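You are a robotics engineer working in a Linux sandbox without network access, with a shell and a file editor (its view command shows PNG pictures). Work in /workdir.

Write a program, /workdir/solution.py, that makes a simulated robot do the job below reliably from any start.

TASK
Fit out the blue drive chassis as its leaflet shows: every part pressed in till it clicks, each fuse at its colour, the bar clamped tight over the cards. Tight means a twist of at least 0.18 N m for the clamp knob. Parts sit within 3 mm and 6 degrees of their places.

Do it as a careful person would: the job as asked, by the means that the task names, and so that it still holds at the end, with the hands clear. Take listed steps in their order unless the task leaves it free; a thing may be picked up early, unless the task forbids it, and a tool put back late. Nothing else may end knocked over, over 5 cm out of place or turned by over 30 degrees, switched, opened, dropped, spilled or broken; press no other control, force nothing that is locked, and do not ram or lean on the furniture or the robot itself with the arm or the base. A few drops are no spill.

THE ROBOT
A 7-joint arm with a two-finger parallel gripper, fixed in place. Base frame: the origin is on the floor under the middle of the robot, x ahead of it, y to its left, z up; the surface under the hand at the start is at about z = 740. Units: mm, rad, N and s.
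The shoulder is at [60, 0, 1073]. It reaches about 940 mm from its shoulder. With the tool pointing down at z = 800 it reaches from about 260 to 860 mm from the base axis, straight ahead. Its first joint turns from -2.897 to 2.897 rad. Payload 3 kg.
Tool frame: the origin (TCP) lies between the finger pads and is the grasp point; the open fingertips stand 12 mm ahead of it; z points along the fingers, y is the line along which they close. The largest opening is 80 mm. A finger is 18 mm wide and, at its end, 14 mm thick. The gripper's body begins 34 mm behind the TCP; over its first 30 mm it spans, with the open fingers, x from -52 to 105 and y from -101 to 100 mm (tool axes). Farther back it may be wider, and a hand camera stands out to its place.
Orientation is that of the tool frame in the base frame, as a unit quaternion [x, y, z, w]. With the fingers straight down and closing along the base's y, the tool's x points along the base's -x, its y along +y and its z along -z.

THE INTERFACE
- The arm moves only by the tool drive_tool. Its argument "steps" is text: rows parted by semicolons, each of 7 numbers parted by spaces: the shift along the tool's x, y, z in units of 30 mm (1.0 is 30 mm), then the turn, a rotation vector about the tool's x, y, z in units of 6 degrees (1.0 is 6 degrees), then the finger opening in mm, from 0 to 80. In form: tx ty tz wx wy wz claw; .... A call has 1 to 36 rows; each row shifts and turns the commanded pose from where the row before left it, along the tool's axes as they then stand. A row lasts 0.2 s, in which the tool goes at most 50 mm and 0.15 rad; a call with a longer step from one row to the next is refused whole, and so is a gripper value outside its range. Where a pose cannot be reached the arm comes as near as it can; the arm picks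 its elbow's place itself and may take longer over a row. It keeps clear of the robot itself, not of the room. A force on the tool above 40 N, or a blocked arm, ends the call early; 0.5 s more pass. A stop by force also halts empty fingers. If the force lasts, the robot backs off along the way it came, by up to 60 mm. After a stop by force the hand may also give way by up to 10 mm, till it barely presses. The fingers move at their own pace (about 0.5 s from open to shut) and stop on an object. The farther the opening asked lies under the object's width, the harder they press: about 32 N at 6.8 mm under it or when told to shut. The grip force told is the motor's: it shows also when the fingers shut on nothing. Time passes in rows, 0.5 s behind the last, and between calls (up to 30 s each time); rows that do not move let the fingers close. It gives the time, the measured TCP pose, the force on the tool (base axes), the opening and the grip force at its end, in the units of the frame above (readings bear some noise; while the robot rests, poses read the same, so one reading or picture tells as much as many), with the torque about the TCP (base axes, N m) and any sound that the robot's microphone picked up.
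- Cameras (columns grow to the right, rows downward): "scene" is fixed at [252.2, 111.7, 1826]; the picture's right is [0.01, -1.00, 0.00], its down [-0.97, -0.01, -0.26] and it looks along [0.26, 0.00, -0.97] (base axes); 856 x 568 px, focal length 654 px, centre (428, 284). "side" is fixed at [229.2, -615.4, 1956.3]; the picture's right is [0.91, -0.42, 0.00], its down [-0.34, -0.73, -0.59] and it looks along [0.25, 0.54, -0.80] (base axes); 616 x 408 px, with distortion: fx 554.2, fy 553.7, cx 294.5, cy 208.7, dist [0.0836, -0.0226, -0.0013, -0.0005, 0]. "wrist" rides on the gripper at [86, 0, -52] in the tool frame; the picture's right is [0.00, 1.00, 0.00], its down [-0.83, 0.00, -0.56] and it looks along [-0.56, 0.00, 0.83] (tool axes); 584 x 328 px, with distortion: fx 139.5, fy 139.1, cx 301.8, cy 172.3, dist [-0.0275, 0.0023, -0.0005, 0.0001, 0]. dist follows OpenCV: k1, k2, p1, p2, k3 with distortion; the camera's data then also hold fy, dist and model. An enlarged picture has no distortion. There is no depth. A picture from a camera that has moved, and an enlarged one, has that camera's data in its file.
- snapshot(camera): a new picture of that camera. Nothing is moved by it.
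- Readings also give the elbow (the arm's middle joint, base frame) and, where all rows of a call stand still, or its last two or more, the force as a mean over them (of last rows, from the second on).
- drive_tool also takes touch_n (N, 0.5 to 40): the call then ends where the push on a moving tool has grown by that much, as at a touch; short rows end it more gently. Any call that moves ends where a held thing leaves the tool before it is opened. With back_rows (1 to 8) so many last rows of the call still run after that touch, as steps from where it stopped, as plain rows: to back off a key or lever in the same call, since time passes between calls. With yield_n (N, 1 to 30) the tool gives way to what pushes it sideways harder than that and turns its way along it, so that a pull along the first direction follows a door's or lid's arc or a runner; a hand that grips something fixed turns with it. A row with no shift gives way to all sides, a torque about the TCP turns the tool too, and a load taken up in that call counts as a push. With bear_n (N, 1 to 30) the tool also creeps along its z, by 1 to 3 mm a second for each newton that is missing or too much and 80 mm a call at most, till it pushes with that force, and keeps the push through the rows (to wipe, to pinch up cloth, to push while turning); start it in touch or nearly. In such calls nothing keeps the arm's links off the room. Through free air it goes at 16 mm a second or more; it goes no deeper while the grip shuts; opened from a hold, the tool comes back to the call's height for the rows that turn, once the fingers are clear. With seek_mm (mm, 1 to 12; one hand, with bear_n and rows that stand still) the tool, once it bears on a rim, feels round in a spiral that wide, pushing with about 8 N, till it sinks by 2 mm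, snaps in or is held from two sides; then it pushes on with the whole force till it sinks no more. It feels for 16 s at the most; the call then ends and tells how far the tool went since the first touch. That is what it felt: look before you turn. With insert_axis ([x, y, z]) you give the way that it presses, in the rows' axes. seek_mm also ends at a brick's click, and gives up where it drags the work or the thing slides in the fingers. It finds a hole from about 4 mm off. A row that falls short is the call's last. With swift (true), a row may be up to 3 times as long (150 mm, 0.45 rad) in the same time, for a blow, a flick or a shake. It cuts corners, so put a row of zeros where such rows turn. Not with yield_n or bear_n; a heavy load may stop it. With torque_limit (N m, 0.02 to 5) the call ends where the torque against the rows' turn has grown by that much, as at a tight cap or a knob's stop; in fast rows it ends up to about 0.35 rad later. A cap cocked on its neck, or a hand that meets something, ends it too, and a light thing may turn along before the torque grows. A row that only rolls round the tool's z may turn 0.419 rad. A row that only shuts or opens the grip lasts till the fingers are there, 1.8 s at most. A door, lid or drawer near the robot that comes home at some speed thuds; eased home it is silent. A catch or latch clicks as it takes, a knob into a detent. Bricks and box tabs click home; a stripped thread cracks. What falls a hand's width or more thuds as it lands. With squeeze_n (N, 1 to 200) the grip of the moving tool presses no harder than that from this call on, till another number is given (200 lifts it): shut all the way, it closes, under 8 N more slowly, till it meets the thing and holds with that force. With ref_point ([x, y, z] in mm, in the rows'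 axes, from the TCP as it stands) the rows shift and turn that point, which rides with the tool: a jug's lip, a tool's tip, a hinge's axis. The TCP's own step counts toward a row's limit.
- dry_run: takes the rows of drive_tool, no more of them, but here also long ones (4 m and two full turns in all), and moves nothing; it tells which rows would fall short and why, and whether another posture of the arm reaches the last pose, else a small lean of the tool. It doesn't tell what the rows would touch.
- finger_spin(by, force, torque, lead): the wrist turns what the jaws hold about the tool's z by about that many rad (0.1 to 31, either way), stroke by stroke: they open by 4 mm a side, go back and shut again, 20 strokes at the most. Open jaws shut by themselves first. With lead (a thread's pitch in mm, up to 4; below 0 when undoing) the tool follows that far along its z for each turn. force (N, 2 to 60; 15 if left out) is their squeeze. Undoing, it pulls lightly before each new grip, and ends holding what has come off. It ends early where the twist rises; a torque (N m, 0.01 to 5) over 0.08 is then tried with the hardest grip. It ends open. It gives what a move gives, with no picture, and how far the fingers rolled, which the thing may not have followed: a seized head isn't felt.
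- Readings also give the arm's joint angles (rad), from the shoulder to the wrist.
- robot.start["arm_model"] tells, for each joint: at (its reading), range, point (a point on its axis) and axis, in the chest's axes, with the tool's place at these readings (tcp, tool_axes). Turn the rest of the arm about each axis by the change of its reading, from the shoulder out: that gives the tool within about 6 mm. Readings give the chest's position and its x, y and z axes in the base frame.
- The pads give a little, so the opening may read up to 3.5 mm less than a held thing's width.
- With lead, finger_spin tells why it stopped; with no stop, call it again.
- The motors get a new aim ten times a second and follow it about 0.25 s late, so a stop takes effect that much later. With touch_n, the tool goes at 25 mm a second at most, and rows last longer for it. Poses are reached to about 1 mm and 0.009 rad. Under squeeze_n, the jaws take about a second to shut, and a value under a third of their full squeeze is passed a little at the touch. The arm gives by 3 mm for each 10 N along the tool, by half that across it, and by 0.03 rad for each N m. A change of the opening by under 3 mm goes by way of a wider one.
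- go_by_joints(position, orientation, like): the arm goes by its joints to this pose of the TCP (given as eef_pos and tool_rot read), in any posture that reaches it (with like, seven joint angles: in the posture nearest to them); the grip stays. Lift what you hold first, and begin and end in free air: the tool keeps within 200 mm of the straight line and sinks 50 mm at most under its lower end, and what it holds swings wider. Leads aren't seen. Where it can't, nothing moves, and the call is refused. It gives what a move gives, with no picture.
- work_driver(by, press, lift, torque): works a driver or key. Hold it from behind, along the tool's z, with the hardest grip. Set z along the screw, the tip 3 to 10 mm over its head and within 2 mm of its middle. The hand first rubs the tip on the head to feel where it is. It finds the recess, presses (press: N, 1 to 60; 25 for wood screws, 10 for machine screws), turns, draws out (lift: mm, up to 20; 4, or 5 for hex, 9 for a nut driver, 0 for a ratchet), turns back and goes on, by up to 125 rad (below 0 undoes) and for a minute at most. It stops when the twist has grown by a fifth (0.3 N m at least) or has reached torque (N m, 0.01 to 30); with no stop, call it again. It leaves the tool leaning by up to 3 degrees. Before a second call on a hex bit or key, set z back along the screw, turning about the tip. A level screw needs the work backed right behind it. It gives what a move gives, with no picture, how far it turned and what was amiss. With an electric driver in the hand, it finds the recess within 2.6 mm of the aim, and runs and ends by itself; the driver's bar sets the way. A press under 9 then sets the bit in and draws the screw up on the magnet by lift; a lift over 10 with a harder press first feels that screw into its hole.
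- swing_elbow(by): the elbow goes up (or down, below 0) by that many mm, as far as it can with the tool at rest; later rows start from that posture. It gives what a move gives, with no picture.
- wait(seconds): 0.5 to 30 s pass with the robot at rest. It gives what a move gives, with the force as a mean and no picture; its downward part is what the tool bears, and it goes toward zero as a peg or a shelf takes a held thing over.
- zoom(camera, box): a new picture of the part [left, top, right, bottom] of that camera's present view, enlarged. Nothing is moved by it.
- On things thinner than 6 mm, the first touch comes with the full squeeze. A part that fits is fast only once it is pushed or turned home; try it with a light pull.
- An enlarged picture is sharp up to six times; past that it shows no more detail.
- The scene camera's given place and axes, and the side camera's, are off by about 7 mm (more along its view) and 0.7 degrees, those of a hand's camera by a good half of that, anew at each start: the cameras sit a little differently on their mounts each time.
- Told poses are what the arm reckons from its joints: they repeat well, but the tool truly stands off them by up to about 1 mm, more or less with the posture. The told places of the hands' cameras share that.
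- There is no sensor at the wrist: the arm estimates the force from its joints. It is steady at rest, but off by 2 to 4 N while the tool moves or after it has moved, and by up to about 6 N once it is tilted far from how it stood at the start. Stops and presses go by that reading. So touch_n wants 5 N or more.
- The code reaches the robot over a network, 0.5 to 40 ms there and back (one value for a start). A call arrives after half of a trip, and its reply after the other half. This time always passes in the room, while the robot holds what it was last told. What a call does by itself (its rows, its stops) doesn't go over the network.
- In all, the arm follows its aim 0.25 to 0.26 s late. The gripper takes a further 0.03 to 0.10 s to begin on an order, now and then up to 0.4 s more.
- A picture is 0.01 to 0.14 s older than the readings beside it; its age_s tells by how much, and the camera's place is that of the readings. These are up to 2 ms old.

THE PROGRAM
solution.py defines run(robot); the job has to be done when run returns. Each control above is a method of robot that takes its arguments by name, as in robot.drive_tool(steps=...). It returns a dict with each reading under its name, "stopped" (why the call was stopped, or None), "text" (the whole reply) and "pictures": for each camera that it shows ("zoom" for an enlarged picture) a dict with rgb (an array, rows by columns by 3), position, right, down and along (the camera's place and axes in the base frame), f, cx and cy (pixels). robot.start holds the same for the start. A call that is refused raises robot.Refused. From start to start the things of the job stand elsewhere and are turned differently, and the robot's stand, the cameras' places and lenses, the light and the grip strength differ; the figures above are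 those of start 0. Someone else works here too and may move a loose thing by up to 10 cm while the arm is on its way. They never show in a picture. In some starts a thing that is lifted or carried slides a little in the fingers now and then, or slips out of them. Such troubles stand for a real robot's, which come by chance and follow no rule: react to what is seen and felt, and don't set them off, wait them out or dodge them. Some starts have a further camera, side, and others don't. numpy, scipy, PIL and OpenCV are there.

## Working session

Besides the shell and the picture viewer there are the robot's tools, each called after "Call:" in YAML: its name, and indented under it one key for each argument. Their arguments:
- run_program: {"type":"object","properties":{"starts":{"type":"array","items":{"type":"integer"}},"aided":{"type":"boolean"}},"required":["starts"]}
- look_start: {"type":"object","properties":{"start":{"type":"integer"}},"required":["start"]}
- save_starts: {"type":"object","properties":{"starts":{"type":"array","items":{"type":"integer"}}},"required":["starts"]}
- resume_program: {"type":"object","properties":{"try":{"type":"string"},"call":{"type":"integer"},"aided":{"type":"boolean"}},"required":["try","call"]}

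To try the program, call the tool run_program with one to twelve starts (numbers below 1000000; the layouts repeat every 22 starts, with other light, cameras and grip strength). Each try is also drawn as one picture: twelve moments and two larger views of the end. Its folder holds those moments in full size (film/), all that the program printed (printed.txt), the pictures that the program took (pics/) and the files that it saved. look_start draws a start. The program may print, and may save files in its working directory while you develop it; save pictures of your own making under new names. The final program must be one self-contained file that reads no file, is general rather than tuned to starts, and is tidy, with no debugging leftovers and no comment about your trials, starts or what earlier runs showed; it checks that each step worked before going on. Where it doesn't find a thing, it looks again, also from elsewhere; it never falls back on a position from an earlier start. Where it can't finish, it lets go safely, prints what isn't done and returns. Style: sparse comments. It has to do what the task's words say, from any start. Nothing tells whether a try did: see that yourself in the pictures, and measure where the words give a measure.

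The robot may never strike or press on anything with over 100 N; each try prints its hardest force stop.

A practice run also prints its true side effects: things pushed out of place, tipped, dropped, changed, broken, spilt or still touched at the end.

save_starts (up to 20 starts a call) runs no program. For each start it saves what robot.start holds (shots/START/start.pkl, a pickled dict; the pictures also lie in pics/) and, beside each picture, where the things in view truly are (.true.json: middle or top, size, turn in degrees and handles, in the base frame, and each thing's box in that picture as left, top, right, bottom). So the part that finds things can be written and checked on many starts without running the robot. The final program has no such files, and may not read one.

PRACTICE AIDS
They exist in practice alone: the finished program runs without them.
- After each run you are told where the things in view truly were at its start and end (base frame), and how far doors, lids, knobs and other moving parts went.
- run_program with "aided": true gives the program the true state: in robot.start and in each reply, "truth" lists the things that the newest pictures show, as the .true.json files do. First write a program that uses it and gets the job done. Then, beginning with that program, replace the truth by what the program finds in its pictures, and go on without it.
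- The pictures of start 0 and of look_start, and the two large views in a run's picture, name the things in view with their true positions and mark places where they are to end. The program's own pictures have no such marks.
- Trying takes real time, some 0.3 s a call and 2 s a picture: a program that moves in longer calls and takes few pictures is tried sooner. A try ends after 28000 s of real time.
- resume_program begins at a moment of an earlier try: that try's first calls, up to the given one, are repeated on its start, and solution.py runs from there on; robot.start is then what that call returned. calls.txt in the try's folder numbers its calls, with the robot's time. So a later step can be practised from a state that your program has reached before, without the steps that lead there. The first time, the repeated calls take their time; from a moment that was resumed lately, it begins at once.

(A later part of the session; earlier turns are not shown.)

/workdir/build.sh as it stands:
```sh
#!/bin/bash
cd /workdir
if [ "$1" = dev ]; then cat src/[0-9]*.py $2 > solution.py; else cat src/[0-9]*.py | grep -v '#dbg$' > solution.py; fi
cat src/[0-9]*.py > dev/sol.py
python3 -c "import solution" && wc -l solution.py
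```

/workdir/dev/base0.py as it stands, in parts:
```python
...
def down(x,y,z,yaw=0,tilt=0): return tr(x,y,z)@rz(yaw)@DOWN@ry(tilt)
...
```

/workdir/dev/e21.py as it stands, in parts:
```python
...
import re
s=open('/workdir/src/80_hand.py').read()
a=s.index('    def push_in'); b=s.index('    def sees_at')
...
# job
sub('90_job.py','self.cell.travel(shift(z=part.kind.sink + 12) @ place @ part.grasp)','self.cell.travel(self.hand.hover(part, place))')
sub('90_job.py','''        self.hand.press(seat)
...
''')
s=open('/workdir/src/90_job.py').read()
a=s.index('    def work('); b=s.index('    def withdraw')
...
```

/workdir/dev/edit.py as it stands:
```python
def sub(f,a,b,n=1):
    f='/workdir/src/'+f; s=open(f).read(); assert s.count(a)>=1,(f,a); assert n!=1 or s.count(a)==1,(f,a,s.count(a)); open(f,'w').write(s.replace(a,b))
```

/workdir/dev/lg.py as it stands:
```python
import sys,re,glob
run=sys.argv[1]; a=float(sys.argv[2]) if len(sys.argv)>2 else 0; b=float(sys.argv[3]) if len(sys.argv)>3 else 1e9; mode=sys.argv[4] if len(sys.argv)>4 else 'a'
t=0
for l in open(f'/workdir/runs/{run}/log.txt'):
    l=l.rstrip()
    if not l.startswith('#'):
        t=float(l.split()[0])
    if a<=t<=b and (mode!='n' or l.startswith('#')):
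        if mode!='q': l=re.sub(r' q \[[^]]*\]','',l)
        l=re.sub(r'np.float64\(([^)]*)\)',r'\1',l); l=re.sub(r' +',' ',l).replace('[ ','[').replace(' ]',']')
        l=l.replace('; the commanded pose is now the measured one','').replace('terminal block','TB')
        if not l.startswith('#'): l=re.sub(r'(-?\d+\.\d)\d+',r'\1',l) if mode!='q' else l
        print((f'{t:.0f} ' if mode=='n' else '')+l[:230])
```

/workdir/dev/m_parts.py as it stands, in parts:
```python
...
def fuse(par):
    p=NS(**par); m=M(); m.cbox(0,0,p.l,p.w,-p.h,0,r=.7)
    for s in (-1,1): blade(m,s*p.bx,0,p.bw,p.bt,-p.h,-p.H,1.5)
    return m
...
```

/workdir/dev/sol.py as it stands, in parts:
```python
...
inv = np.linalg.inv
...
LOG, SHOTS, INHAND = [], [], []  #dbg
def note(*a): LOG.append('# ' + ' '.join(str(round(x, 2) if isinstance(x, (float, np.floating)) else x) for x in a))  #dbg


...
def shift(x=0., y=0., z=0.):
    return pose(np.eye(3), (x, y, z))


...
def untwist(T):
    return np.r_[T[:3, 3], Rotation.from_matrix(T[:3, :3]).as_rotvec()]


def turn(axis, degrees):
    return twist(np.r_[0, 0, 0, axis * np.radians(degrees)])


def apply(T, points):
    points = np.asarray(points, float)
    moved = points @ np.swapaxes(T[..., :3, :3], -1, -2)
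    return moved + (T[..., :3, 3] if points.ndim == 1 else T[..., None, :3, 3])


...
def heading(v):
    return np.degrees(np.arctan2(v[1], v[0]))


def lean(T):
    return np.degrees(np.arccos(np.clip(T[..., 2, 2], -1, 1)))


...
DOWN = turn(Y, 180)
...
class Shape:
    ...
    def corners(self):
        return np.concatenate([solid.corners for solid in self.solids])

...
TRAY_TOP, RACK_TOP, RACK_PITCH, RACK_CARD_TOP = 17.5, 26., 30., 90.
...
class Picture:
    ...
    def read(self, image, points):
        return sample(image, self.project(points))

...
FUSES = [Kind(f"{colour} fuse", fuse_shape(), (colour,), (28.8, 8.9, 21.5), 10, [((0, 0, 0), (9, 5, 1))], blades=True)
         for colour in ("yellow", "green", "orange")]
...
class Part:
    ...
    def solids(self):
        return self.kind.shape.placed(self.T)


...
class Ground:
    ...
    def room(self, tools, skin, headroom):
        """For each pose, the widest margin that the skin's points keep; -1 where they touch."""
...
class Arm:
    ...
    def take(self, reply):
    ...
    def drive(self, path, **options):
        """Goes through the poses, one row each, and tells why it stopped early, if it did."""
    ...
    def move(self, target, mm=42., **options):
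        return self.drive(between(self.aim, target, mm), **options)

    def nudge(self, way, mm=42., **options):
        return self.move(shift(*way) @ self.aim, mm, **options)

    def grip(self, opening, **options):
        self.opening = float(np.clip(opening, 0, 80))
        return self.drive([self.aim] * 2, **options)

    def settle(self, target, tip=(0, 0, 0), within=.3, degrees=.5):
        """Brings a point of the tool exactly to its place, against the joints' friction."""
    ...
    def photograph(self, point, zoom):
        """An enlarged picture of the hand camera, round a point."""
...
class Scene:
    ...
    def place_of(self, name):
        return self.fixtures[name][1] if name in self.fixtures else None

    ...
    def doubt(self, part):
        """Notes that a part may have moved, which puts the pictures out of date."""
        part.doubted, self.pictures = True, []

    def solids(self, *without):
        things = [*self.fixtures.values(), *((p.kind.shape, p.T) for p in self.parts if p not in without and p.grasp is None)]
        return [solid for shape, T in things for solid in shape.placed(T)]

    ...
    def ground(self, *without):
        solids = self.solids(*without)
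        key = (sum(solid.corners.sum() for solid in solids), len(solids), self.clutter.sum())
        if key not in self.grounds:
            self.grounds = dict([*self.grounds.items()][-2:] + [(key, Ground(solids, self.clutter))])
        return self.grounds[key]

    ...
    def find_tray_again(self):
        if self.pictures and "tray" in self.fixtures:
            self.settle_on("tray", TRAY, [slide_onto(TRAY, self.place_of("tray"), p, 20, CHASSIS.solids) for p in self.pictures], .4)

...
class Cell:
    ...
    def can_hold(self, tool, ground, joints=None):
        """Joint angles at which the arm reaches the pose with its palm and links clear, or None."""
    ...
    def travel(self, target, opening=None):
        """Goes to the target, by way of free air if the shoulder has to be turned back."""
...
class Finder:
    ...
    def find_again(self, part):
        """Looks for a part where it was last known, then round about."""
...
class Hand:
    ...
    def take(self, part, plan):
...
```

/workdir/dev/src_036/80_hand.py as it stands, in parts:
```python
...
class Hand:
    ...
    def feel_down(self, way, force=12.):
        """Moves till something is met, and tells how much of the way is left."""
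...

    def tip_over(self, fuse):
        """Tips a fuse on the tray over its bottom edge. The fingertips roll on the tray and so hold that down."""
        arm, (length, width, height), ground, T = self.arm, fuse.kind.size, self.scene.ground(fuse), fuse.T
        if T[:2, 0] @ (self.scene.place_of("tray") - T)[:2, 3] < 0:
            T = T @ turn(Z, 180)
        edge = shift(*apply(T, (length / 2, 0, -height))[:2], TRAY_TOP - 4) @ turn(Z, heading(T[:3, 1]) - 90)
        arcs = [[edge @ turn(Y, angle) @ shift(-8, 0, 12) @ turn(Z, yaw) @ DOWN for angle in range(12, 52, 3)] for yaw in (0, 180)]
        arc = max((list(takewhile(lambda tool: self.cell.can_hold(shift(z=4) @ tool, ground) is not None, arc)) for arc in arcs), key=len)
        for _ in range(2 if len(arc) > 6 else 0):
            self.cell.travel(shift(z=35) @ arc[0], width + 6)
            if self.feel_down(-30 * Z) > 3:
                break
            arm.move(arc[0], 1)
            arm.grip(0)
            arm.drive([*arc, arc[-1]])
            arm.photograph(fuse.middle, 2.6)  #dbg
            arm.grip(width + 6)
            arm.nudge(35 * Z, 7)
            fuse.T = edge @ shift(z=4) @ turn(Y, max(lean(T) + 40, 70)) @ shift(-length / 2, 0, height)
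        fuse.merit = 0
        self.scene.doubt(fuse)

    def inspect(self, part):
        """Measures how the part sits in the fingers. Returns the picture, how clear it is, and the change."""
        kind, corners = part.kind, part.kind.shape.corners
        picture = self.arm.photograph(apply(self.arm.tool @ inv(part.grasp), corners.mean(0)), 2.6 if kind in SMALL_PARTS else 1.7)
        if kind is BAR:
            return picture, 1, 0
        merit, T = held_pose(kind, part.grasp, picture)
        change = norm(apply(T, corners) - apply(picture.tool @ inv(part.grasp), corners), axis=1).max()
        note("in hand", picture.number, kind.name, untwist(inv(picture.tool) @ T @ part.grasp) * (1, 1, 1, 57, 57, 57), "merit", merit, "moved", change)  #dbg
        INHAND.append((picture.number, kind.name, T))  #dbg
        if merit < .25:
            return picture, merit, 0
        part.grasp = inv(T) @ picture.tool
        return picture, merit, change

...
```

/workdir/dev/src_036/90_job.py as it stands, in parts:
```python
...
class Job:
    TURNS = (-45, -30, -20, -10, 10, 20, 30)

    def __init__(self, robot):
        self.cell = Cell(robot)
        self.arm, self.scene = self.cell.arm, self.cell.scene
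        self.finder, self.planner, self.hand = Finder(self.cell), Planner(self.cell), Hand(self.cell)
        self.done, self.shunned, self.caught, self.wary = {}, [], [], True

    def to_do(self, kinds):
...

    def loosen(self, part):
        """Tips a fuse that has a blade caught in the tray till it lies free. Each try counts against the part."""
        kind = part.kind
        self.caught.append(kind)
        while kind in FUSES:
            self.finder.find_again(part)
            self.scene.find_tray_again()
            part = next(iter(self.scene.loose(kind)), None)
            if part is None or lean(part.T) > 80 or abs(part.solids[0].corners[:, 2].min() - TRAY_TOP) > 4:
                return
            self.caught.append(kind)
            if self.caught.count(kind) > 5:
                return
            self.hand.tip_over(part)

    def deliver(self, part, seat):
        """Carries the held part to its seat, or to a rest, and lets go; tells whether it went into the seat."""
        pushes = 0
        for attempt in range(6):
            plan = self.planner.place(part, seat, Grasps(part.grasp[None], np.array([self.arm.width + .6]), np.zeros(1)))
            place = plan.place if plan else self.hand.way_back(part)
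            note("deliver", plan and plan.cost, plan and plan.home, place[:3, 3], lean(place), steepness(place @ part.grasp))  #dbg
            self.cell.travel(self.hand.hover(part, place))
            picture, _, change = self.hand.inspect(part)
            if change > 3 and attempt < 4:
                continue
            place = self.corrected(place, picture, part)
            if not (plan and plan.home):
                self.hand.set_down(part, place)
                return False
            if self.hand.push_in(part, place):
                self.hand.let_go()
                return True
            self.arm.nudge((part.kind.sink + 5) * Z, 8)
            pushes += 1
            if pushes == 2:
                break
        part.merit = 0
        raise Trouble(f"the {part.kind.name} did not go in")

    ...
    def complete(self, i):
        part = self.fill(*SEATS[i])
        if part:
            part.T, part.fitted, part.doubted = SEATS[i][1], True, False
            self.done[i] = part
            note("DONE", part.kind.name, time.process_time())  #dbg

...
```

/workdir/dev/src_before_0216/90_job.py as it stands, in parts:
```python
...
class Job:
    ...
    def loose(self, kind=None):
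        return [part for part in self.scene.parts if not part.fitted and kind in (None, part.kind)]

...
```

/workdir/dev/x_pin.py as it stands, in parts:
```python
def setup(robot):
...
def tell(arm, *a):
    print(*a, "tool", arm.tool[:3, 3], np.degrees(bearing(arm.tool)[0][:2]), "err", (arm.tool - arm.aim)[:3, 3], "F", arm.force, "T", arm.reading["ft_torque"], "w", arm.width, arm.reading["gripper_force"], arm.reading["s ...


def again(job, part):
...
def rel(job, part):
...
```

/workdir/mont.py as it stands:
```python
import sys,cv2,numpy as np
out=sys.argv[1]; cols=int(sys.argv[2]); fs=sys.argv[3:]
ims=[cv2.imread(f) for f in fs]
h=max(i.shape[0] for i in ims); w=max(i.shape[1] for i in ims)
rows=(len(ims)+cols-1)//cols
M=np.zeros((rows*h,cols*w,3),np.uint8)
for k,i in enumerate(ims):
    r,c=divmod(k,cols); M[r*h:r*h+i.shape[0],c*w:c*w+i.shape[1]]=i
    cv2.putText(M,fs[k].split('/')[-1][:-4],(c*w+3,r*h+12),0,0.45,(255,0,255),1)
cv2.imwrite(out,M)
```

Call:
resume_program:
  try: "037_start73"
  call: 413

```text
start 73: the program ran to its end; ended at 696 s after 58 calls; force stops 0; side effects: none; picture: runs/042_start73/film.png
truly, at the start (base frame, mm): retaining bar middle [556.0, 42.0, 756.0], turned -95.0 degrees; main card middle [616.0, 337.0, 788.0], turned -87.0 degrees; axis card middle [613.0, 394.0, 788.0], turned -87.0 degrees; axis card middle [619.0, 274.0, 788.0], turned -87.0 degrees; axis card middle [615.0, 364.0, 788.0], turned -87.0 degrees; axis card middle [618.0, 304.0, 788.0], turned -87.0 degrees; yellow fuse middle [610.0, -190.0, 763.0], turned -90.0 degrees; green fuse middle [640.0, -236.0, 764.0], turned -98.0 degrees; orange fuse middle [641.0, -99.0, 744.0], turned 31.0 degrees; relay middle [843.0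, -237.0, 758.0], turned 164.0 degrees; relay middle [580.0, -306.0, 758.0], turned 31.0 degrees; terminal block middle [455.0, 32.0, 754.0], turned -88.0 degrees; terminal block middle [537.0, -119.0, 754.0], turned 145.0 degrees; terminal block middle [495.0, -139.0, 754.0], turned 149.0 degrees; terminal block middle [465.0, -27.0, 754.0], turned 177.0 degrees; clamp knob middle [783.0, 307.0, 748.0], turned 73.0 degrees
truly, at the end (base frame, mm): retaining bar middle [556.0, 42.0, 756.0], turned -95.0 degrees; main card middle [751.0, 140.0, 797.0], turned -90.0 degrees; axis card middle [751.0, 105.0, 797.0], turned -90.0 degrees; axis card middle [750.0, 9.0, 798.0], turned -90.0 degrees; axis card middle [750.0, 73.0, 797.0], turned -90.0 degrees; axis card middle [750.0, 41.0, 798.0], turned -90.0 degrees; yellow fuse middle [652.0, 200.0, 769.0], turned -90.0 degrees; green fuse middle [641.0, -233.0, 763.0], turned -97.0 degrees; orange fuse middle [641.0, -94.0, 744.0], turned 22.0 degrees; relay middle [843.0, -237.0, 758.0], turned 164.0 degrees; relay middle [580.0, -306.0, 758.0], turned 31.0 degrees; terminal block middle [455.0, 32.0, 754.0], turned -88.0 degrees; terminal block middle [537.0, -119.0, 754.0], turned 145.0 degrees; terminal block middle [495.0, -139.0, 754.0], turned 149.0 degrees; terminal block middle [465.0, -27.0, 754.0], turned 177.0 degrees; clamp knob middle [783.0, 307.0, 748.0], turned 73.0 degrees
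 [0.15, -0.74, -0.07] w 29.4 37.4 None
   rel [-45.48 -45.78  39.39  -1.94   0.47  -8.16] 0.95 tray [ -21.01 -262.43    0.46   -0.1     0.36    1.06] 0.74
creep tool [ -66.22 -310.58   33.16] [0.28 3.99] err [0.32 0.08 1.1 ] F [-2.9 -2.   3.3] T [0.19, -0.76, 0.02] w 29.4 37.8 None
   rel [-46.17 -45.69  39.5   -2.89   0.35  -8.25] 0.94 tray [ -20.28 -262.55    0.46   -0.05    0.3     1.18] 0.75
creep tool [ -66.32 -310.58   33.06] [0.37 4.06] err [0.22 0.08 1.  ] F [-2.3 -2.6  2. ] T [0.35, -0.66, 0.06] w 29.4 37.8 None
REL [-47.34 -46.13  39.87  -1.2    0.55  -7.84] 0.856119110211645
   rel [-47.58 -45.76  39.55  -2.32  -0.28  -8.23] 0.91 tray [ -20.   -263.31    0.38   -0.09    0.31    1.37] 0.74
   rel [-47.95 -45.    39.1   -2.84  -0.5   -7.19] 0.85 tray [ -19.96 -263.29    1.29   -0.01   -0.08    0.92] 0.72
creep tool [ -68.22 -309.18   33.86] [-1.79 -3.36] err [-0.01  0.75  1.7 ] F [ 4.2  7.5 13.4] T [0.74, 0.27, 0.16] w 29.2 37.7 None
   rel [-47.15 -44.83  39.    -3.06  -0.51  -7.05] 0.86 tray [ -20.68 -262.9     1.68    0.04   -0.46    0.88] 0.75
creep tool [ -68.02 -309.48   33.46] [-1.87 -3.27] err [0.19 0.45 1.3 ] F [ 5.3 -3.7  0.4] T [0.12, 0.71, -0.34] w 29.2 37.6 None
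   rel [-46.4  -44.83  39.01  -3.18  -0.77  -7.39] 0.86 tray [ -20.99 -262.58    1.1    -0.01   -0.07    0.65] 0.74
creep tool [ -67.92 -309.18   33.46] [-1.86 -3.11] err [0.29 0.75 1.3 ] F [-0.4 -3.1  7.4] T [0.43, 0.47, 0.19] w 29.2 36.9 None
   rel [-45.48 -45.1   39.1   -2.85  -0.93  -7.63] 0.9 tray [ -21.69 -261.91    0.95   -0.09   -0.05    0.69] 0.74
creep tool [ -68.32 -309.28   33.46] [-1.7  -3.28] err [-0.11  0.65  1.3 ] F [-0.7  3.8  9.3] T [0.01, 0.46, -0.15] w 29.2 38.2 None
   rel [-44.54 -44.78  39.03  -3.74  -0.72  -8.07] 0.87 tray [ -23.19 -261.66    1.     -0.05   -0.12    0.73] 0.75
creep tool [ -68.32 -309.38   33.36] [-1.7  -3.28] err [-0.11  0.55  1.2 ] F [-3.6 -1.4 10.4] T [0.26, 0.3, 0.31] w 29.2 38.4 None
   rel [-43.72 -44.65  38.87  -3.24  -0.91  -8.  ] 0.9 tray [ -24.01 -262.05    1.01   -0.06   -0.13    0.82] 0.74
creep tool [ -68.12 -309.28   33.26] [-1.7  -3.28] err [0.09 0.65 1.1 ] F [ 3.7 -0.9  0.3] T [0.18, 0.63, -0.11] w 29.4 38.4 None
   rel [-42.89 -44.72  38.92  -3.28  -0.85  -8.  ] 0.86 tray [ -24.78 -261.98    0.81   -0.02   -0.03    0.75] 0.75
creep tool [ -68.52 -309.38   33.56] [-1.7  -3.28] err [-0.31  0.55  1.4 ] F [1.3 2.7 8.9] T [0.3, 0.36, -0.15] w 29.2 37.7 None
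REL [-41.57 -45.91  39.77  -1.61  -0.66  -7.92] 0.8589687507354308
```

```bash
cd /workdir; R=$(ls -d runs/*start73 | tail -1); cat $R/printed.txt | cut -c1-200 | head -22;  python3 mont.py pics/a.png 4 $(ls $R/pics/*zoom.png | head -12)
```

```text
   rel [-42.36 -45.77  39.49  -2.19  -0.34  -7.99] 0.91 tray [ -24.43 -264.1     0.48   -0.11    0.22    0.6 ] 0.74
   rel [-41.81 -45.6   39.41  -2.77   0.49  -8.3 ] 0.92 tray [ -24.04 -264.63    0.55   -0.08    0.31    0.82] 0.76
creep tool [ -66.02 -310.48   32.96] [0.35 3.9 ] err [0.52 0.18 0.9 ] F [-0.5 -0.4  2.9] T [0.25, -0.59, 0.18] w 29.4 37.4 None
   rel [-42.56 -45.59  39.39  -2.7    0.37  -8.28] 0.92 tray [ -23.45 -263.91    0.7     0.04    0.28    1.07] 0.76
creep tool [ -65.62 -310.58   32.86] [0.27 3.83] err [0.92 0.08 0.8 ] F [-5.8 -3.1  9.9] T [-0.23, -0.4, 0.17] w 29.4 38.4 None
   rel [-43.3  -45.69  39.46  -2.75   0.2   -8.38] 0.93 tray [ -22.33 -263.69    0.46    0.      0.3     1.04] 0.76
creep tool [ -66.62 -310.68   33.06] [0.27 3.99] err [-0.08 -0.02  1.  ] F [-10.5  -6.4  10.4] T [-0.07, -0.58, 0.33] w 29.4 37.6 None
   rel [-43.91 -45.49  39.32  -2.91   0.43  -8.3 ] 0.93 tray [ -22.87 -263.71    0.4     0.07    0.43    1.27] 0.75
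creep tool [ -66.42 -310.78   32.96] [0.27 3.82] err [ 0.12 -0.12  0.9 ] F [-3.4 -3.5  5.6] T [-0.04, -0.74, -0.07] w 29.4 37.5 None
   rel [-44.76 -45.72  39.36  -2.23   0.54  -8.08] 0.94 tray [ -21.74 -263.52    0.4    -0.01    0.35    0.98] 0.76
creep tool [ -66.52 -310.68   32.96] [0.18 3.75] err [ 0.02 -0.02  0.9 ] F [-3.3 -2.3  5.6] T [0.15, -0.74, -0.07] w 29.4 37.4 None
   rel [-45.48 -45.78  39.39  -1.94   0.47  -8.16] 0.95 tray [ -21.01 -262.43    0.46   -0.1     0.36    1.06] 0.74
creep tool [ -66.22 -310.58   33.16] [0.28 3.99] err [0.32 0.08 1.1 ] F [-2.9 -2.   3.3] T [0.19, -0.76, 0.02] w 29.4 37.8 None
   rel [-46.17 -45.69  39.5   -2.89   0.35  -8.25] 0.94 tray [ -20.28 -262.55    0.46   -0.05    0.3     1.18] 0.75
creep tool [ -66.32 -310.58   33.06] [0.37 4.06] err [0.22 0.08 1.  ] F [-2.3 -2.6  2. ] T [0.35, -0.66, 0.06] w 29.4 37.8 None
REL [-47.34 -46.13  39.87  -1.2    0.55  -7.84] 0.856119110211645
   rel [-47.58 -45.76  39.55  -2.32  -0.28  -8.23] 0.91 tray [ -20.   -263.31    0.38   -0.09    0.31    1.37] 0.74
   rel [-47.95 -45.    39.1   -2.84  -0.5   -7.19] 0.85 tray [ -19.96 -263.29    1.29   -0.01   -0.08    0.92] 0.72
creep tool [ -68.22 -309.18   33.86] [-1.79 -3.36] err [-0.01  0.75  1.7 ] F [ 4.2  7.5 13.4] T [0.74, 0.27, 0.16] w 29.2 37.7 None
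   rel [-47.15 -44.83  39.    -3.06  -0.51  -7.05] 0.86 tray [ -20.68 -262.9     1.68    0.04   -0.46    0.88] 0.75
creep tool [ -68.02 -309.48   33.46] [-1.87 -3.27] err [0.19 0.45 1.3 ] F [ 5.3 -3.7  0.4] T [0.12, 0.71, -0.34] w 29.2 37.6 None
   rel [-46.4  -44.83  39.01  -3.18  -0.77  -7.39] 0.86 tray [ -20.99 -262.58    1.1    -0.01   -0.07    0.65] 0.74
```

View /workdir/pics/a.png

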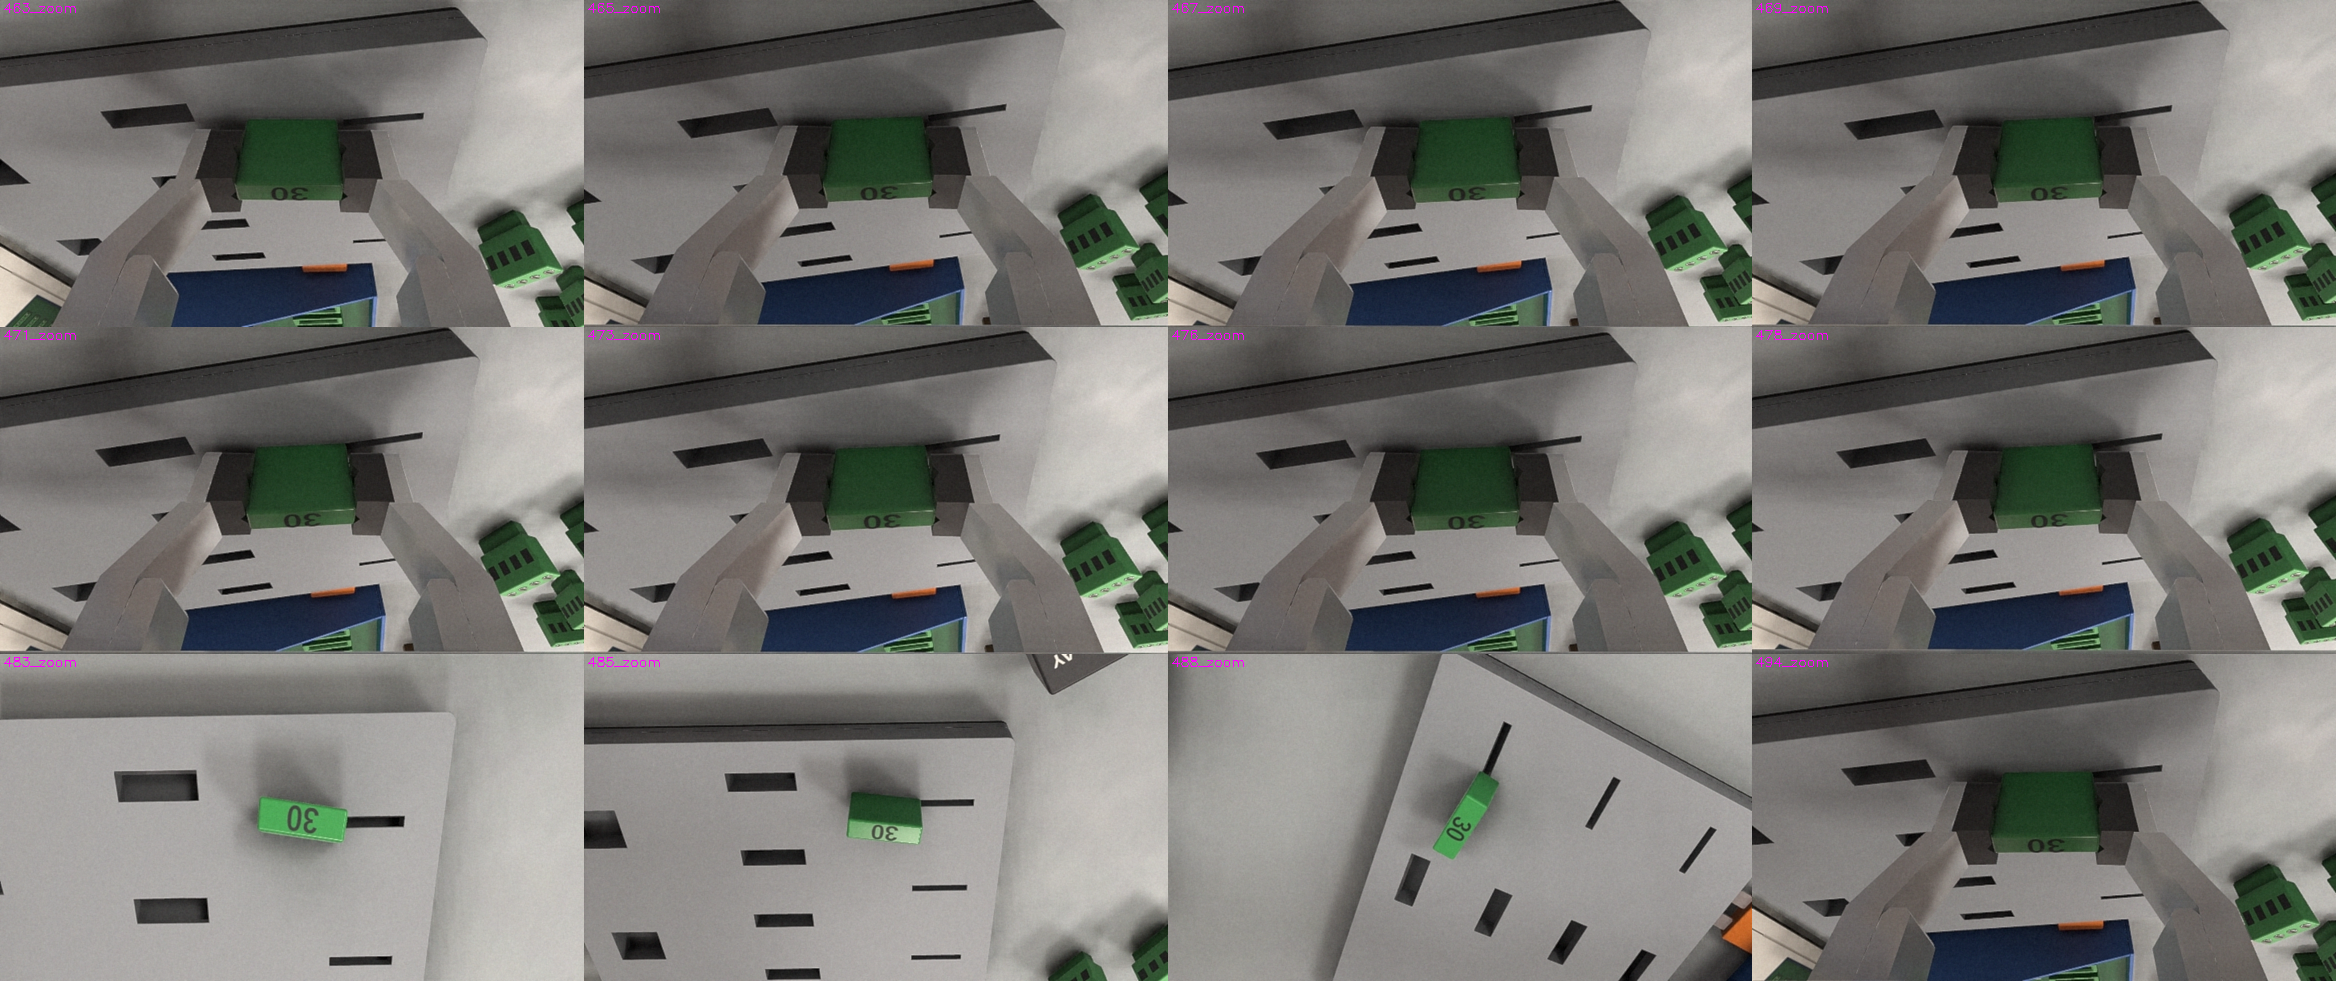

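```bash
cd /workdir && cat dev/edit.py && python3 - <<'E'
import sys; sys.path.insert(0,'dev')
from edit import sub
s=open('src/80_hand.py').read()
a=s.index("    def tip_over(self, fuse):"); b=s.index("    def inspect(self, part):")
new='''    def leaning(self, fuse, hold, angles):
        """A fuse's bottom edge towards the tray's middle, and the tool poses round it for which there is room."""
        (length, _, height), ground, T = fuse.kind.size, self.scene.ground(fuse), fuse.T
        if T[:2, 0] @ (self.scene.place_of("tray") - T)[:2, 3] < 0:
            T = T @ turn(Z, 180)
        edge = shift(*apply(T, (length / 2, 0, -height))[:2], TRAY_TOP) @ turn(Z, heading(T[:3, 1]) - 90)
        arcs = [[edge @ turn(Y, angle) @ hold @ turn(Z, yaw) @ DOWN for angle in angles] for yaw in (0, 180)]
        arcs = [list(takewhile(lambda tool: self.cell.can_hold(tool, ground) is not None, arc)) for arc in arcs]
        return edge, np.array(max(arcs, key=len))

    def clasp(self, tool, opening):
        """Comes straight down to a pose and shuts the fingers there; tells whether they got there."""
        self.cell.travel(shift(z=32) @ tool, opening)
        self.arm.settle(shift(z=32) @ tool, within=.8)
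        if self.feel_down(-32 * Z) > 3:
            self.arm.nudge(32 * Z, 7)
            return False
        self.arm.grip(0)
        return True

    def lean_on(self, fuse):
        """Leans a fuse by its ends as far as it gives. While it holds out it forces the jaws, and creeps along."""
        arm, (length, _, height) = self.arm, fuse.kind.size
        _, arc = self.leaning(fuse, shift(-length / 2, 0, height - 7) @ turn(Z, 90), (0, 5, 9, 13))
        if len(arc) > 1 and self.clasp(arc[0], length + 8):
            snug, step = arm.width, 0
            for _ in range(12):
                step += arm.width < snug + .6
                if step == len(arc) or arm.width < snug - 2 or arm.drive([shift(z=-2.5) @ arc[step]] * 8):
                    break
            arm.grip(length + 10)
            arm.nudge(35 * Z, 7)

    def tip_over(self, fuse):
        """Tips a fuse that gives over its edge. The fingertips roll on the tray and so hold that down."""
        arm, (length, width, height) = self.arm, fuse.kind.size
        edge, arc = self.leaning(fuse, shift(-8, 0, 12), range(12, 52, 3))
        for _ in range(2):
            if len(arc) > 6 and self.clasp(shift(z=1) @ arc[0], width + 6):
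                arm.move(shift(z=-4) @ arc[0], 1)
                arm.drive(shift(z=-4) @ np.array([*arc, arc[-1]]))
                arm.photograph(fuse.middle, 2.6)  #dbg
                arm.grip(width + 6)
                arm.nudge(35 * Z, 7)
                fuse.T = edge @ turn(Y, max(lean(fuse.T) + 20, 70)) @ shift(-length / 2, 0, height)
        fuse.merit = 0

'''
open('src/80_hand.py','w').write(s[:a]+new+s[b:])
s=open('src/90_job.py').read()
a=s.index("    def loosen(self, part):"); b=s.index("    def deliver(self, part, seat):")
new='''    def loosen(self, part):
        """Works a fuse that has its blades caught in the tray till it lies free. Each try counts against the part."""
        kind, bumps = part.kind, self.arm.bumps
        self.caught += [kind] * 3
        while kind in FUSES and self.caught.count(kind) < self.PATIENCE:
            self.finder.find_again(part)
            self.scene.find_tray_again()
            part = next(iter(self.scene.loose(kind)), None)
            if part is None or lean(part.T) > 80 or abs(part.solids[0].corners[:, 2].min() - TRAY_TOP) > 4:
                return
            note("REL", untwist(inv(self.scene.place_of("tray")) @ part.T) * (1, 1, 1, 57, 57, 57), lean(part.T))  #dbg
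            self.caught.append(kind)
            self.scene.doubt(part)
            (self.hand.lean_on if lean(part.T) < 6 else self.hand.tip_over)(part)
            self.arm.bumps = bumps

'''
open('src/90_job.py','w').write(s[:a]+new+s[b:])
sub('90_job.py',"self.caught.count(kind) > 5:\n                break","self.caught.count(kind) >= self.PATIENCE:\n                break")
sub('90_job.py',"    TURNS = (-45, -30, -20, -10, 10, 20, 30)","    TURNS, PATIENCE = (-45, -30, -20, -10, 10, 20, 30), 18")
E
cat > dev/x_pin1.py <<'E'


def run(robot):
    job, arm, sc, part = setup(robot)
    try:
        job.loosen(part)
        job.complete(6)
    except Exception: traceback.print_exc()
    open("log.txt", "w").write("\n".join(LOG))
    print("\n".join(l[:150] for l in LOG if l.startswith(("# REL", "# TROUBLE", "# DONE", "# tray [", "# plan"))))
E
cat dev/x_pin.py dev/x_pin1.py > dev/x.py && ./build.sh dev dev/x.py
```

```text
def sub(f,a,b,n=1):
    f='/workdir/src/'+f; s=open(f).read(); assert s.count(a)>=1,(f,a); assert n!=1 or s.count(a)==1,(f,a,s.count(a)); open(f,'w').write(s.replace(a,b))
2629 solution.py
```

Call:
resume_program:
  try: "037_start73"
  call: 413

```text
start 73: the program ran to its end; ended at 958 s after 240 calls; force stops 1, the hardest at 40 N; side effects: none; picture: runs/043_start73/film.png
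truly, at the start (base frame, mm): retaining bar middle [556.0, 42.0, 756.0], turned -95.0 degrees; main card middle [616.0, 337.0, 788.0], turned -87.0 degrees; axis card middle [613.0, 394.0, 788.0], turned -87.0 degrees; axis card middle [619.0, 274.0, 788.0], turned -87.0 degrees; axis card middle [615.0, 364.0, 788.0], turned -87.0 degrees; axis card middle [618.0, 304.0, 788.0], turned -87.0 degrees; yellow fuse middle [610.0, -190.0, 763.0], turned -90.0 degrees; green fuse middle [640.0, -236.0, 764.0], turned -98.0 degrees; orange fuse middle [641.0, -99.0, 744.0], turned 31.0 degrees; relay middle [843.0, -237.0, 758.0], turned 164.0 degrees; relay middle [580.0, -306.0, 758.0], turned 31.0 degrees; terminal block middle [455.0, 32.0, 754.0], turned -88.0 degrees; terminal block middle [537.0, -119.0, 754.0], turned 145.0 degrees; terminal block middle [495.0, -139.0, 754.0], turned 149.0 degrees; terminal block middle [465.0, -27.0, 754.0], turned 177.0 degrees; clamp knob middle [783.0, 307.0, 748.0], turned 73.0 degrees
truly, at the end (base frame, mm): retaining bar middle [556.0, 42.0, 756.0], turned -95.0 degrees; main card middle [751.0, 140.0, 797.0], turned -90.0 degrees; axis card middle [751.0, 105.0, 797.0], turned -90.0 degrees; axis card middle [750.0, 9.0, 798.0], turned -90.0 degrees; axis card middle [750.0, 73.0, 797.0], turned -90.0 degrees; axis card middle [750.0, 41.0, 798.0], turned -90.0 degrees; yellow fuse middle [652.0, 200.0, 769.0], turned -90.0 degrees; green fuse middle [684.0, -334.0, 771.0], turned -65.0 degrees; orange fuse middle [641.0, -94.0, 744.0], turned 22.0 degrees; relay middle [843.0, -237.0, 758.0], turned 164.0 degrees; relay middle [568.0, -314.0, 758.0], turned 38.0 degrees; terminal block middle [455.0, 32.0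, 754.0], turned -88.0 degrees; terminal block middle [537.0, -119.0, 754.0], turned 145.0 degrees; terminal block middle [495.0, -139.0, 754.0], turned 149.0 degrees; terminal block middle [465.0, -27.0, 754.0], turned 177.0 degrees; clamp knob middle [783.0, 307.0, 748.0], turned 73.0 degrees
# tray [ -25.72 -264.52    0.44   -0.11   -0.01   -0.24] 0.89
# REL [-42.15 -46.04  39.84   0.01  -0.83  -7.28] 0.86
# tray [ -25.57 -282.6     0.49   -0.11   -0.01    0.41] 0.21
# REL [-40.31 -61.32  39.44   0.23   1.33 177.01] 0.98
# tray [ -37.38 -257.08    0.51   -0.11    0.     -0.46] 0.13
# REL [-39.33 -76.57  39.66  -0.7   -0.05   2.29] 0.81
# tray [ -35.52 -270.54    0.39   -0.11   -0.02   -0.24] 0.11
# REL [-31.82 -90.34  39.85  -0.64  -0.1    6.11] 0.77
# tray [ -19.54 -284.33    0.43   -0.11   -0.01    0.04] 0.1
# REL [ -28.07 -105.1    39.58   -0.76   -0.03    7.14] 0.87
# tray [ -26.94 -257.87    0.42   -0.11   -0.01   -0.01] 0.08
# REL [ -20.67 -118.6    39.37   -0.61   -0.29    9.94] 0.78
# tray [ -26.77 -274.72    0.47   -0.1    -0.01   -0.33] 0.06
# REL [  -8.43 -132.05   39.75   -0.02   -0.12   14.32] 0.18
# tray [ -28.67 -262.87    0.45   -0.11   -0.01   -0.49] 0.07
# REL [ -12.92 -148.76   39.88   -0.36    1.37   23.3 ] 1.46
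# tray [ -24.42 -248.15    0.51   -0.12   -0.02   -0.61] 0.09
# REL [  -7.37 -146.78   42.15  -14.06   -4.51 -154.6 ] 10.72
# tray [ -20.57 -246.06    0.19   -0.16    0.01   -0.64] 0.13
```

```bash
cd /workdir; R=$(ls -d runs/*start73 | tail -1); cat $R/printed.txt | cut -c1-200
```

```text
# tray [ -25.72 -264.52    0.44   -0.11   -0.01   -0.24] 0.89
# REL [-42.15 -46.04  39.84   0.01  -0.83  -7.28] 0.86
# tray [ -25.57 -282.6     0.49   -0.11   -0.01    0.41] 0.21
# REL [-40.31 -61.32  39.44   0.23   1.33 177.01] 0.98
# tray [ -37.38 -257.08    0.51   -0.11    0.     -0.46] 0.13
# REL [-39.33 -76.57  39.66  -0.7   -0.05   2.29] 0.81
# tray [ -35.52 -270.54    0.39   -0.11   -0.02   -0.24] 0.11
# REL [-31.82 -90.34  39.85  -0.64  -0.1    6.11] 0.77
# tray [ -19.54 -284.33    0.43   -0.11   -0.01    0.04] 0.1
# REL [ -28.07 -105.1    39.58   -0.76   -0.03    7.14] 0.87
# tray [ -26.94 -257.87    0.42   -0.11   -0.01   -0.01] 0.08
# REL [ -20.67 -118.6    39.37   -0.61   -0.29    9.94] 0.78
# tray [ -26.77 -274.72    0.47   -0.1    -0.01   -0.33] 0.06
# REL [  -8.43 -132.05   39.75   -0.02   -0.12   14.32] 0.18
# tray [ -28.67 -262.87    0.45   -0.11   -0.01   -0.49] 0.07
# REL [ -12.92 -148.76   39.88   -0.36    1.37   23.3 ] 1.46
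# tray [ -24.42 -248.15    0.51   -0.12   -0.02   -0.61] 0.09
# REL [  -7.37 -146.78   42.15  -14.06   -4.51 -154.6 ] 10.72
# tray [ -20.57 -246.06    0.19   -0.16    0.01   -0.64] 0.13
```

```bash
cd /workdir && python3 dev/lg.py 043_start73 590 680 a | cut -c1-190 | head -80
```

```text
594.7 [-134.3 -267.2 206.4] tilt [0.0 0.1] yaw 150.2 err [0.4 0.0 -0.2] F [-0.2, -1.2, 1.5] Tz -0.0 w 79.9 0.1
596.5 [-79.2 -374.9 170.1] tilt [0.0 0.2] yaw 150.0 err [0.4 -0.0 -0.2] F [0.1, -0.9, 2.1] Tz 0.0 w 79.9 0.0
598.1 [-16.8 -266.6 169.9] tilt [0.0 0.1] yaw 150.2 err [0.7 0.6 -0.4] F [-1.8, -0.9, 1.8] Tz -0.0 w 79.9 0.0
# confirm green fuse [-67.85 -310.49 29.61] 0.9
# found green fuse [-67.92 -310.33 29.61] up [0.02 -0. 1.] yaw -7.56 merit 0.9
# tray [-25.72 -264.52 0.44 -0.11 -0.01 -0.24] 0.89
# REL [-42.15 -46.04 39.84 0.01 -0.83 -7.28] 0.86
601.8 [-67.8 -309.9 64.0] tilt [0.1 -0.1] yaw 82.8 err [-0.0 0.4 0.0] F [-0.6, -1.3, 0.3] Tz 0.0 w 36.5 0.0
603.7 [-68.0 -310.5 32.3] tilt [0.1 -0.1] yaw 82.7 err [-0.2 -0.3 0.3] F [-0.6, -1.0, 2.0] Tz 0.0 w 36.5 0.0
604.8 [-67.7 -309.6 32.4] tilt [-0.1 0.1] yaw 82.5 err [0.0 0.5 0.4] F [-0.7, -1.1, 1.3] Tz -0.0 w 28.9 38.2
606.9 [-67.1 -310.6 32.1] tilt [0.3 3.5] yaw 82.6 err [-0.6 -0.1 1.4] F [-1.3, 0.3, 4.5] Tz 0.1 w 29.4 37.4
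609.1 [-65.1 -310.8 34.2] tilt [0.9 7.6] yaw 82.3 err [0.2 -0.1 2.6] F [1.0, 0.4, 0.9] Tz -0.1 w 30.2 37.7
611.2 [-65.4 -311.1 34.3] tilt [1.1 7.7] yaw 82.4 err [-0.0 -0.4 2.7] F [-1.0, 1.6, 1.0] Tz -0.2 w 30.2 38.4
612.8 [-66.1 -309.5 31.0] tilt [1.2 8.9] yaw 82.6 err [-0.7 1.1 -0.5] F [-0.2, -1.6, 2.5] Tz -0.0 w 0.0 29.4 stopped in row 6: the held thing left the tool
613.9 [-66.0 -310.7 34.1] tilt [1. 8.5] yaw 82.5 err [0.1 -1.1 3.1] F [-3.2, -1.6, 6.6] Tz 0.0 w 38.6 0.0
615.6 [-66.2 -309.9 66.4] tilt [1.2 8.9] yaw 82.6 err [-0.1 -0.3 0.4] F [0.7, -1.2, -0.6] Tz -0.0 w 38.9 0.0
617.4 [-60.5 -224.6 206.5] tilt [-0.1 -0.2] yaw 90.1 err [-0.1 -0.0 -0.1] F [-0.7, -1.2, 1.5] Tz -0.0 w 79.9 0.0
619.2 [-67.3 -349.1 170.4] tilt [-0.1 -0.2] yaw 90.1 err [0.1 -0.2 0.1] F [0.2, -1.0, 0.6] Tz 0.1 w 79.9 0.0
621.8 [-117.7 -268.1 169.8] tilt [0.0 -0.2] yaw 30.1 err [-0.0 -0.3 -0.5] F [0.1, -1.7, 0.9] Tz 0.0 w 79.9 0.0
# confirm green fuse [-67.92 -310.33 29.61] -0.31
# examine [-67.92 -310.33 29.61] [('green fuse', 0.91, 0.39)] [3, 5, 4]
# found green fuse [-66.33 -325.77 29.25] up [0. 0.02 1.] yaw 177.69 merit 0.91
# tray [-25.57 -282.6 0.49 -0.11 -0.01 0.41] 0.21
# REL [-40.31 -61.32 39.44 0.23 1.33 177.01] 0.98
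625.5 [-66.2 -325.6 64.] tilt [0.1 -0.2] yaw 87.6 err [0.1 0.3 -0.] F [0.5, -1.1, 1.0] Tz 0.0 w 37.3 0.1
627.5 [-66.3 -325.8 32.] tilt [0.1 -0.2] yaw 87.6 err [0.0 -0.0 -0.] F [0.0, -0.3, -0.4] Tz 0.0 w 37.3 0.1
628.6 [-66.7 -326.3 32.2] tilt [0.1 -0.1] yaw 87.6 err [-0.3 -0.5 0.2] F [-0.4, -1.7, 1.0] Tz -0.0 w 28.9 38.1
630.7 [-64.9 -326.2 32.1] tilt [0.2 3.3] yaw 88.0 err [0.1 -0.2 1.4] F [-1.6, -2.3, 5.1] Tz 0.1 w 29.4 39.0
632.8 [-63.6 -326.2 34.7] tilt [0.2 7.6] yaw 87.7 err [0.3 -0.2 3.1] F [-3.8, 3.3, 3.3] Tz -0.0 w 30.2 36.7
635.0 [-63.8 -326.3 34.5] tilt [0.2 7.4] yaw 87.5 err [0.1 -0.3 2.9] F [-5.0, 2.1, 10.9] Tz -0.2 w 30.2 38.1
637.5 [-64.8 -325.4 31.1] tilt [0.4 8.6] yaw 87.6 err [-0.8 0.5 -0.4] F [-1.0, -1.7, 1.3] Tz 0.0 w 0.0 28.6 stopped in row 8: the held thing left the tool
638.6 [-64. -326.2 33.8] tilt [0.2 8.2] yaw 87.6 err [0.8 -0.7 2.7] F [-2.6, -1.7, 5.5] Tz -0.0 w 38.9 0.0
640.3 [-64.5 -325.1 66.3] tilt [0.4 8.6] yaw 87.7 err [0.2 0.3 0.2] F [0.1, -0.5, 0.6] Tz -0.0 w 38.9 0.0
642.1 [-59.0 -240.1 206.6] tilt [0.0 -0.0] yaw 90.1 err [-0.2 -0.1 0.2] F [-0.4, 0.2, 0.6] Tz 0.0 w 79.9 0.0
643.9 [-66.2 -364.4 170.1] tilt [-0.0 -0.1] yaw 90.1 err [-0.3 -0.1 0.2] F [-0.2, -1.1, -0.2] Tz -0.1 w 79.9 0.1
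646.5 [-116.4 -283.2 169.7] tilt [-0.1 -0.0] yaw 30.3 err [-0.2 0.0 -0.2] F [-1.2, -2.5, 1.0] Tz 0.1 w 79.9 0.1
# confirm green fuse [-66.33 -325.77 29.25] -0.26
# examine [-66.33 -325.77 29.25] [('green fuse', 0.86, 0.36)] [6, 8, 7]
# found green fuse [-65.36 -340.99 29.5] up [0. -0.01 1.] yaw 2.07 merit 0.86
# tray [-37.38 -257.08 0.51 -0.11 0. -0.46] 0.13
# REL [-39.33 -76.57 39.66 -0.7 -0.05 2.29] 0.81
650.4 [-65.8 -341.3 64.5] tilt [-0.1 0.1] yaw 91.8 err [-0.4 -0.1 0.5] F [-0.7, -0.4, 0.1] Tz 0.0 w 37.0 0.0
652.3 [-65.2 -341.6 32.5] tilt [-0.1 0.1] yaw 91.8 err [0.2 -0.4 0.3] F [-0.9, -1.6, 1.6] Tz 0.1 w 37.0 0.0
653.4 [-65.3 -341.7 32.6] tilt [-0.0 0.0] yaw 92.3 err [0.1 -0.5 0.4] F [-0.2, -3.0, -0.6] Tz -0.1 w 28.9 38.5
655.5 [-63.9 -341.1 32.3] tilt [-0.0 3.5] yaw 92.6 err [0.0 -0.0 1.6] F [0.5, 1.8, 2.0] Tz 0.0 w 29.4 40.2
657.7 [-61.5 -341.0 34.8] tilt [-0.5 7.9] yaw 92.2 err [1.3 -0.0 3.2] F [-5.1, -3.2, 6.5] Tz -0.1 w 30.5 38.3
659.8 [-62.1 -341.9 34.8] tilt [-0.6 7.8] yaw 92.2 err [0.7 -0.9 3.2] F [-3.9, -1.2, 5.6] Tz -0.3 w 30.5 39.3
662.3 [-63.0 -339.6 31.1] tilt [-0.4 9.0] yaw 92.2 err [-0.1 1.3 -0.4] F [-1.0, -0.3, 2.4] Tz 0.1 w 0.0 29.6 stopped in row 8: the held thing left the tool
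663.4 [-61.8 -340.6 34.1] tilt [-0.5 8.4] yaw 92.2 err [1.2 -0.9 3.] F [1.3, -2.0, 4.7] Tz -0.0 w 38.9 0.0
665.1 [-63.1 -339.4 66.5] tilt [-0.4 9.0] yaw 92.2 err [-0.0 0.2 0.4] F [-1.0, -0.3, 0.5] Tz -0.1 w 38.9 0.1
666.9 [-57.8 -255.0 206.6] tilt [-0.0 0.2] yaw 90.2 err [0.0 0.2 0.0] F [0.0, -1.6, 0.9] Tz 0.0 w 79.9 0.1
668.7 [-64.5 -379.8 169.9] tilt [-0.0 0.2] yaw 90.2 err [0.4 -0.3 -0.3] F [-1.8, -0.9, 1.4] Tz 0.1 w 79.9 0.1
671.3 [-115.0 -298.1 169.9] tilt [-0.1 -0.0] yaw 30.0 err [0.1 0.3 -0.2] F [-1.5, -1.1, 1.1] Tz 0.0 w 79.9 0.1
# confirm green fuse [-65.36 -340.99 29.5] -0.32
# examine [-65.36 -340.99 29.5] [('green fuse', 0.85, 0.34)] [9, 11, 10]
# found green fuse [-57.9 -354.79 29.71] up [0. -0.01 1.] yaw 5.9 merit 0.85
# tray [-35.52 -270.54 0.39 -0.11 -0.02 -0.24] 0.11
# REL [-31.82 -90.34 39.85 -0.64 -0.1 6.11] 0.77
675.2 [-58.2 -355.4 63.6] tilt [0.0 0.1] yaw 95.8 err [-0.4 -0.4 -0.3] F [-0.3, -2.0, 1.1] Tz 0.0 w 37.0 0.0
677.1 [-58.1 -355.2 31.3] tilt [0.0 0.1] yaw 95.8 err [-0.1 -0.1 -0.5] F [-0.8, -1.2, 1.2] Tz 0.1 w 37.0 0.0
678.2 [-58.2 -355.5 31.6] tilt [0.2 -0.0] yaw 95.7 err [-0.2 -0.4 -0.2] F [-0.7, 0.2, 1.8] Tz 0.0 w 28.6 38.6
```

```bash
cd /workdir && cat > dev/x_pin1.py <<'E'


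def run(robot):
    job, arm, sc, part = setup(robot)
    try:
        tray = sc.place_of("tray")
        hold = tray @ shift(-63.5 + .6, -46, 27.5) @ turn(Y, -9) @ turn(Z, 90) @ DOWN
        up = hold[:3, 2] * -32
        job.cell.travel(shift(*up) @ hold, 80)
        arm.settle(shift(*up) @ hold)
        print(job.hand.feel_down(-up))
        rel(job, part)
        arm.grip(0)
        for _ in range(8):
            tell(arm, "squeeze")
            rel(job, part)
            arm.take(robot.wait(seconds=3))
            if arm.width < 44: break
        part = again(job, part)
    except Exception: traceback.print_exc()
    open("log.txt", "w").write("\n".join(LOG))
E
cat dev/x_pin.py dev/x_pin1.py > dev/x.py && ./build.sh dev dev/x.py
```

```text
2640 solution.py
```

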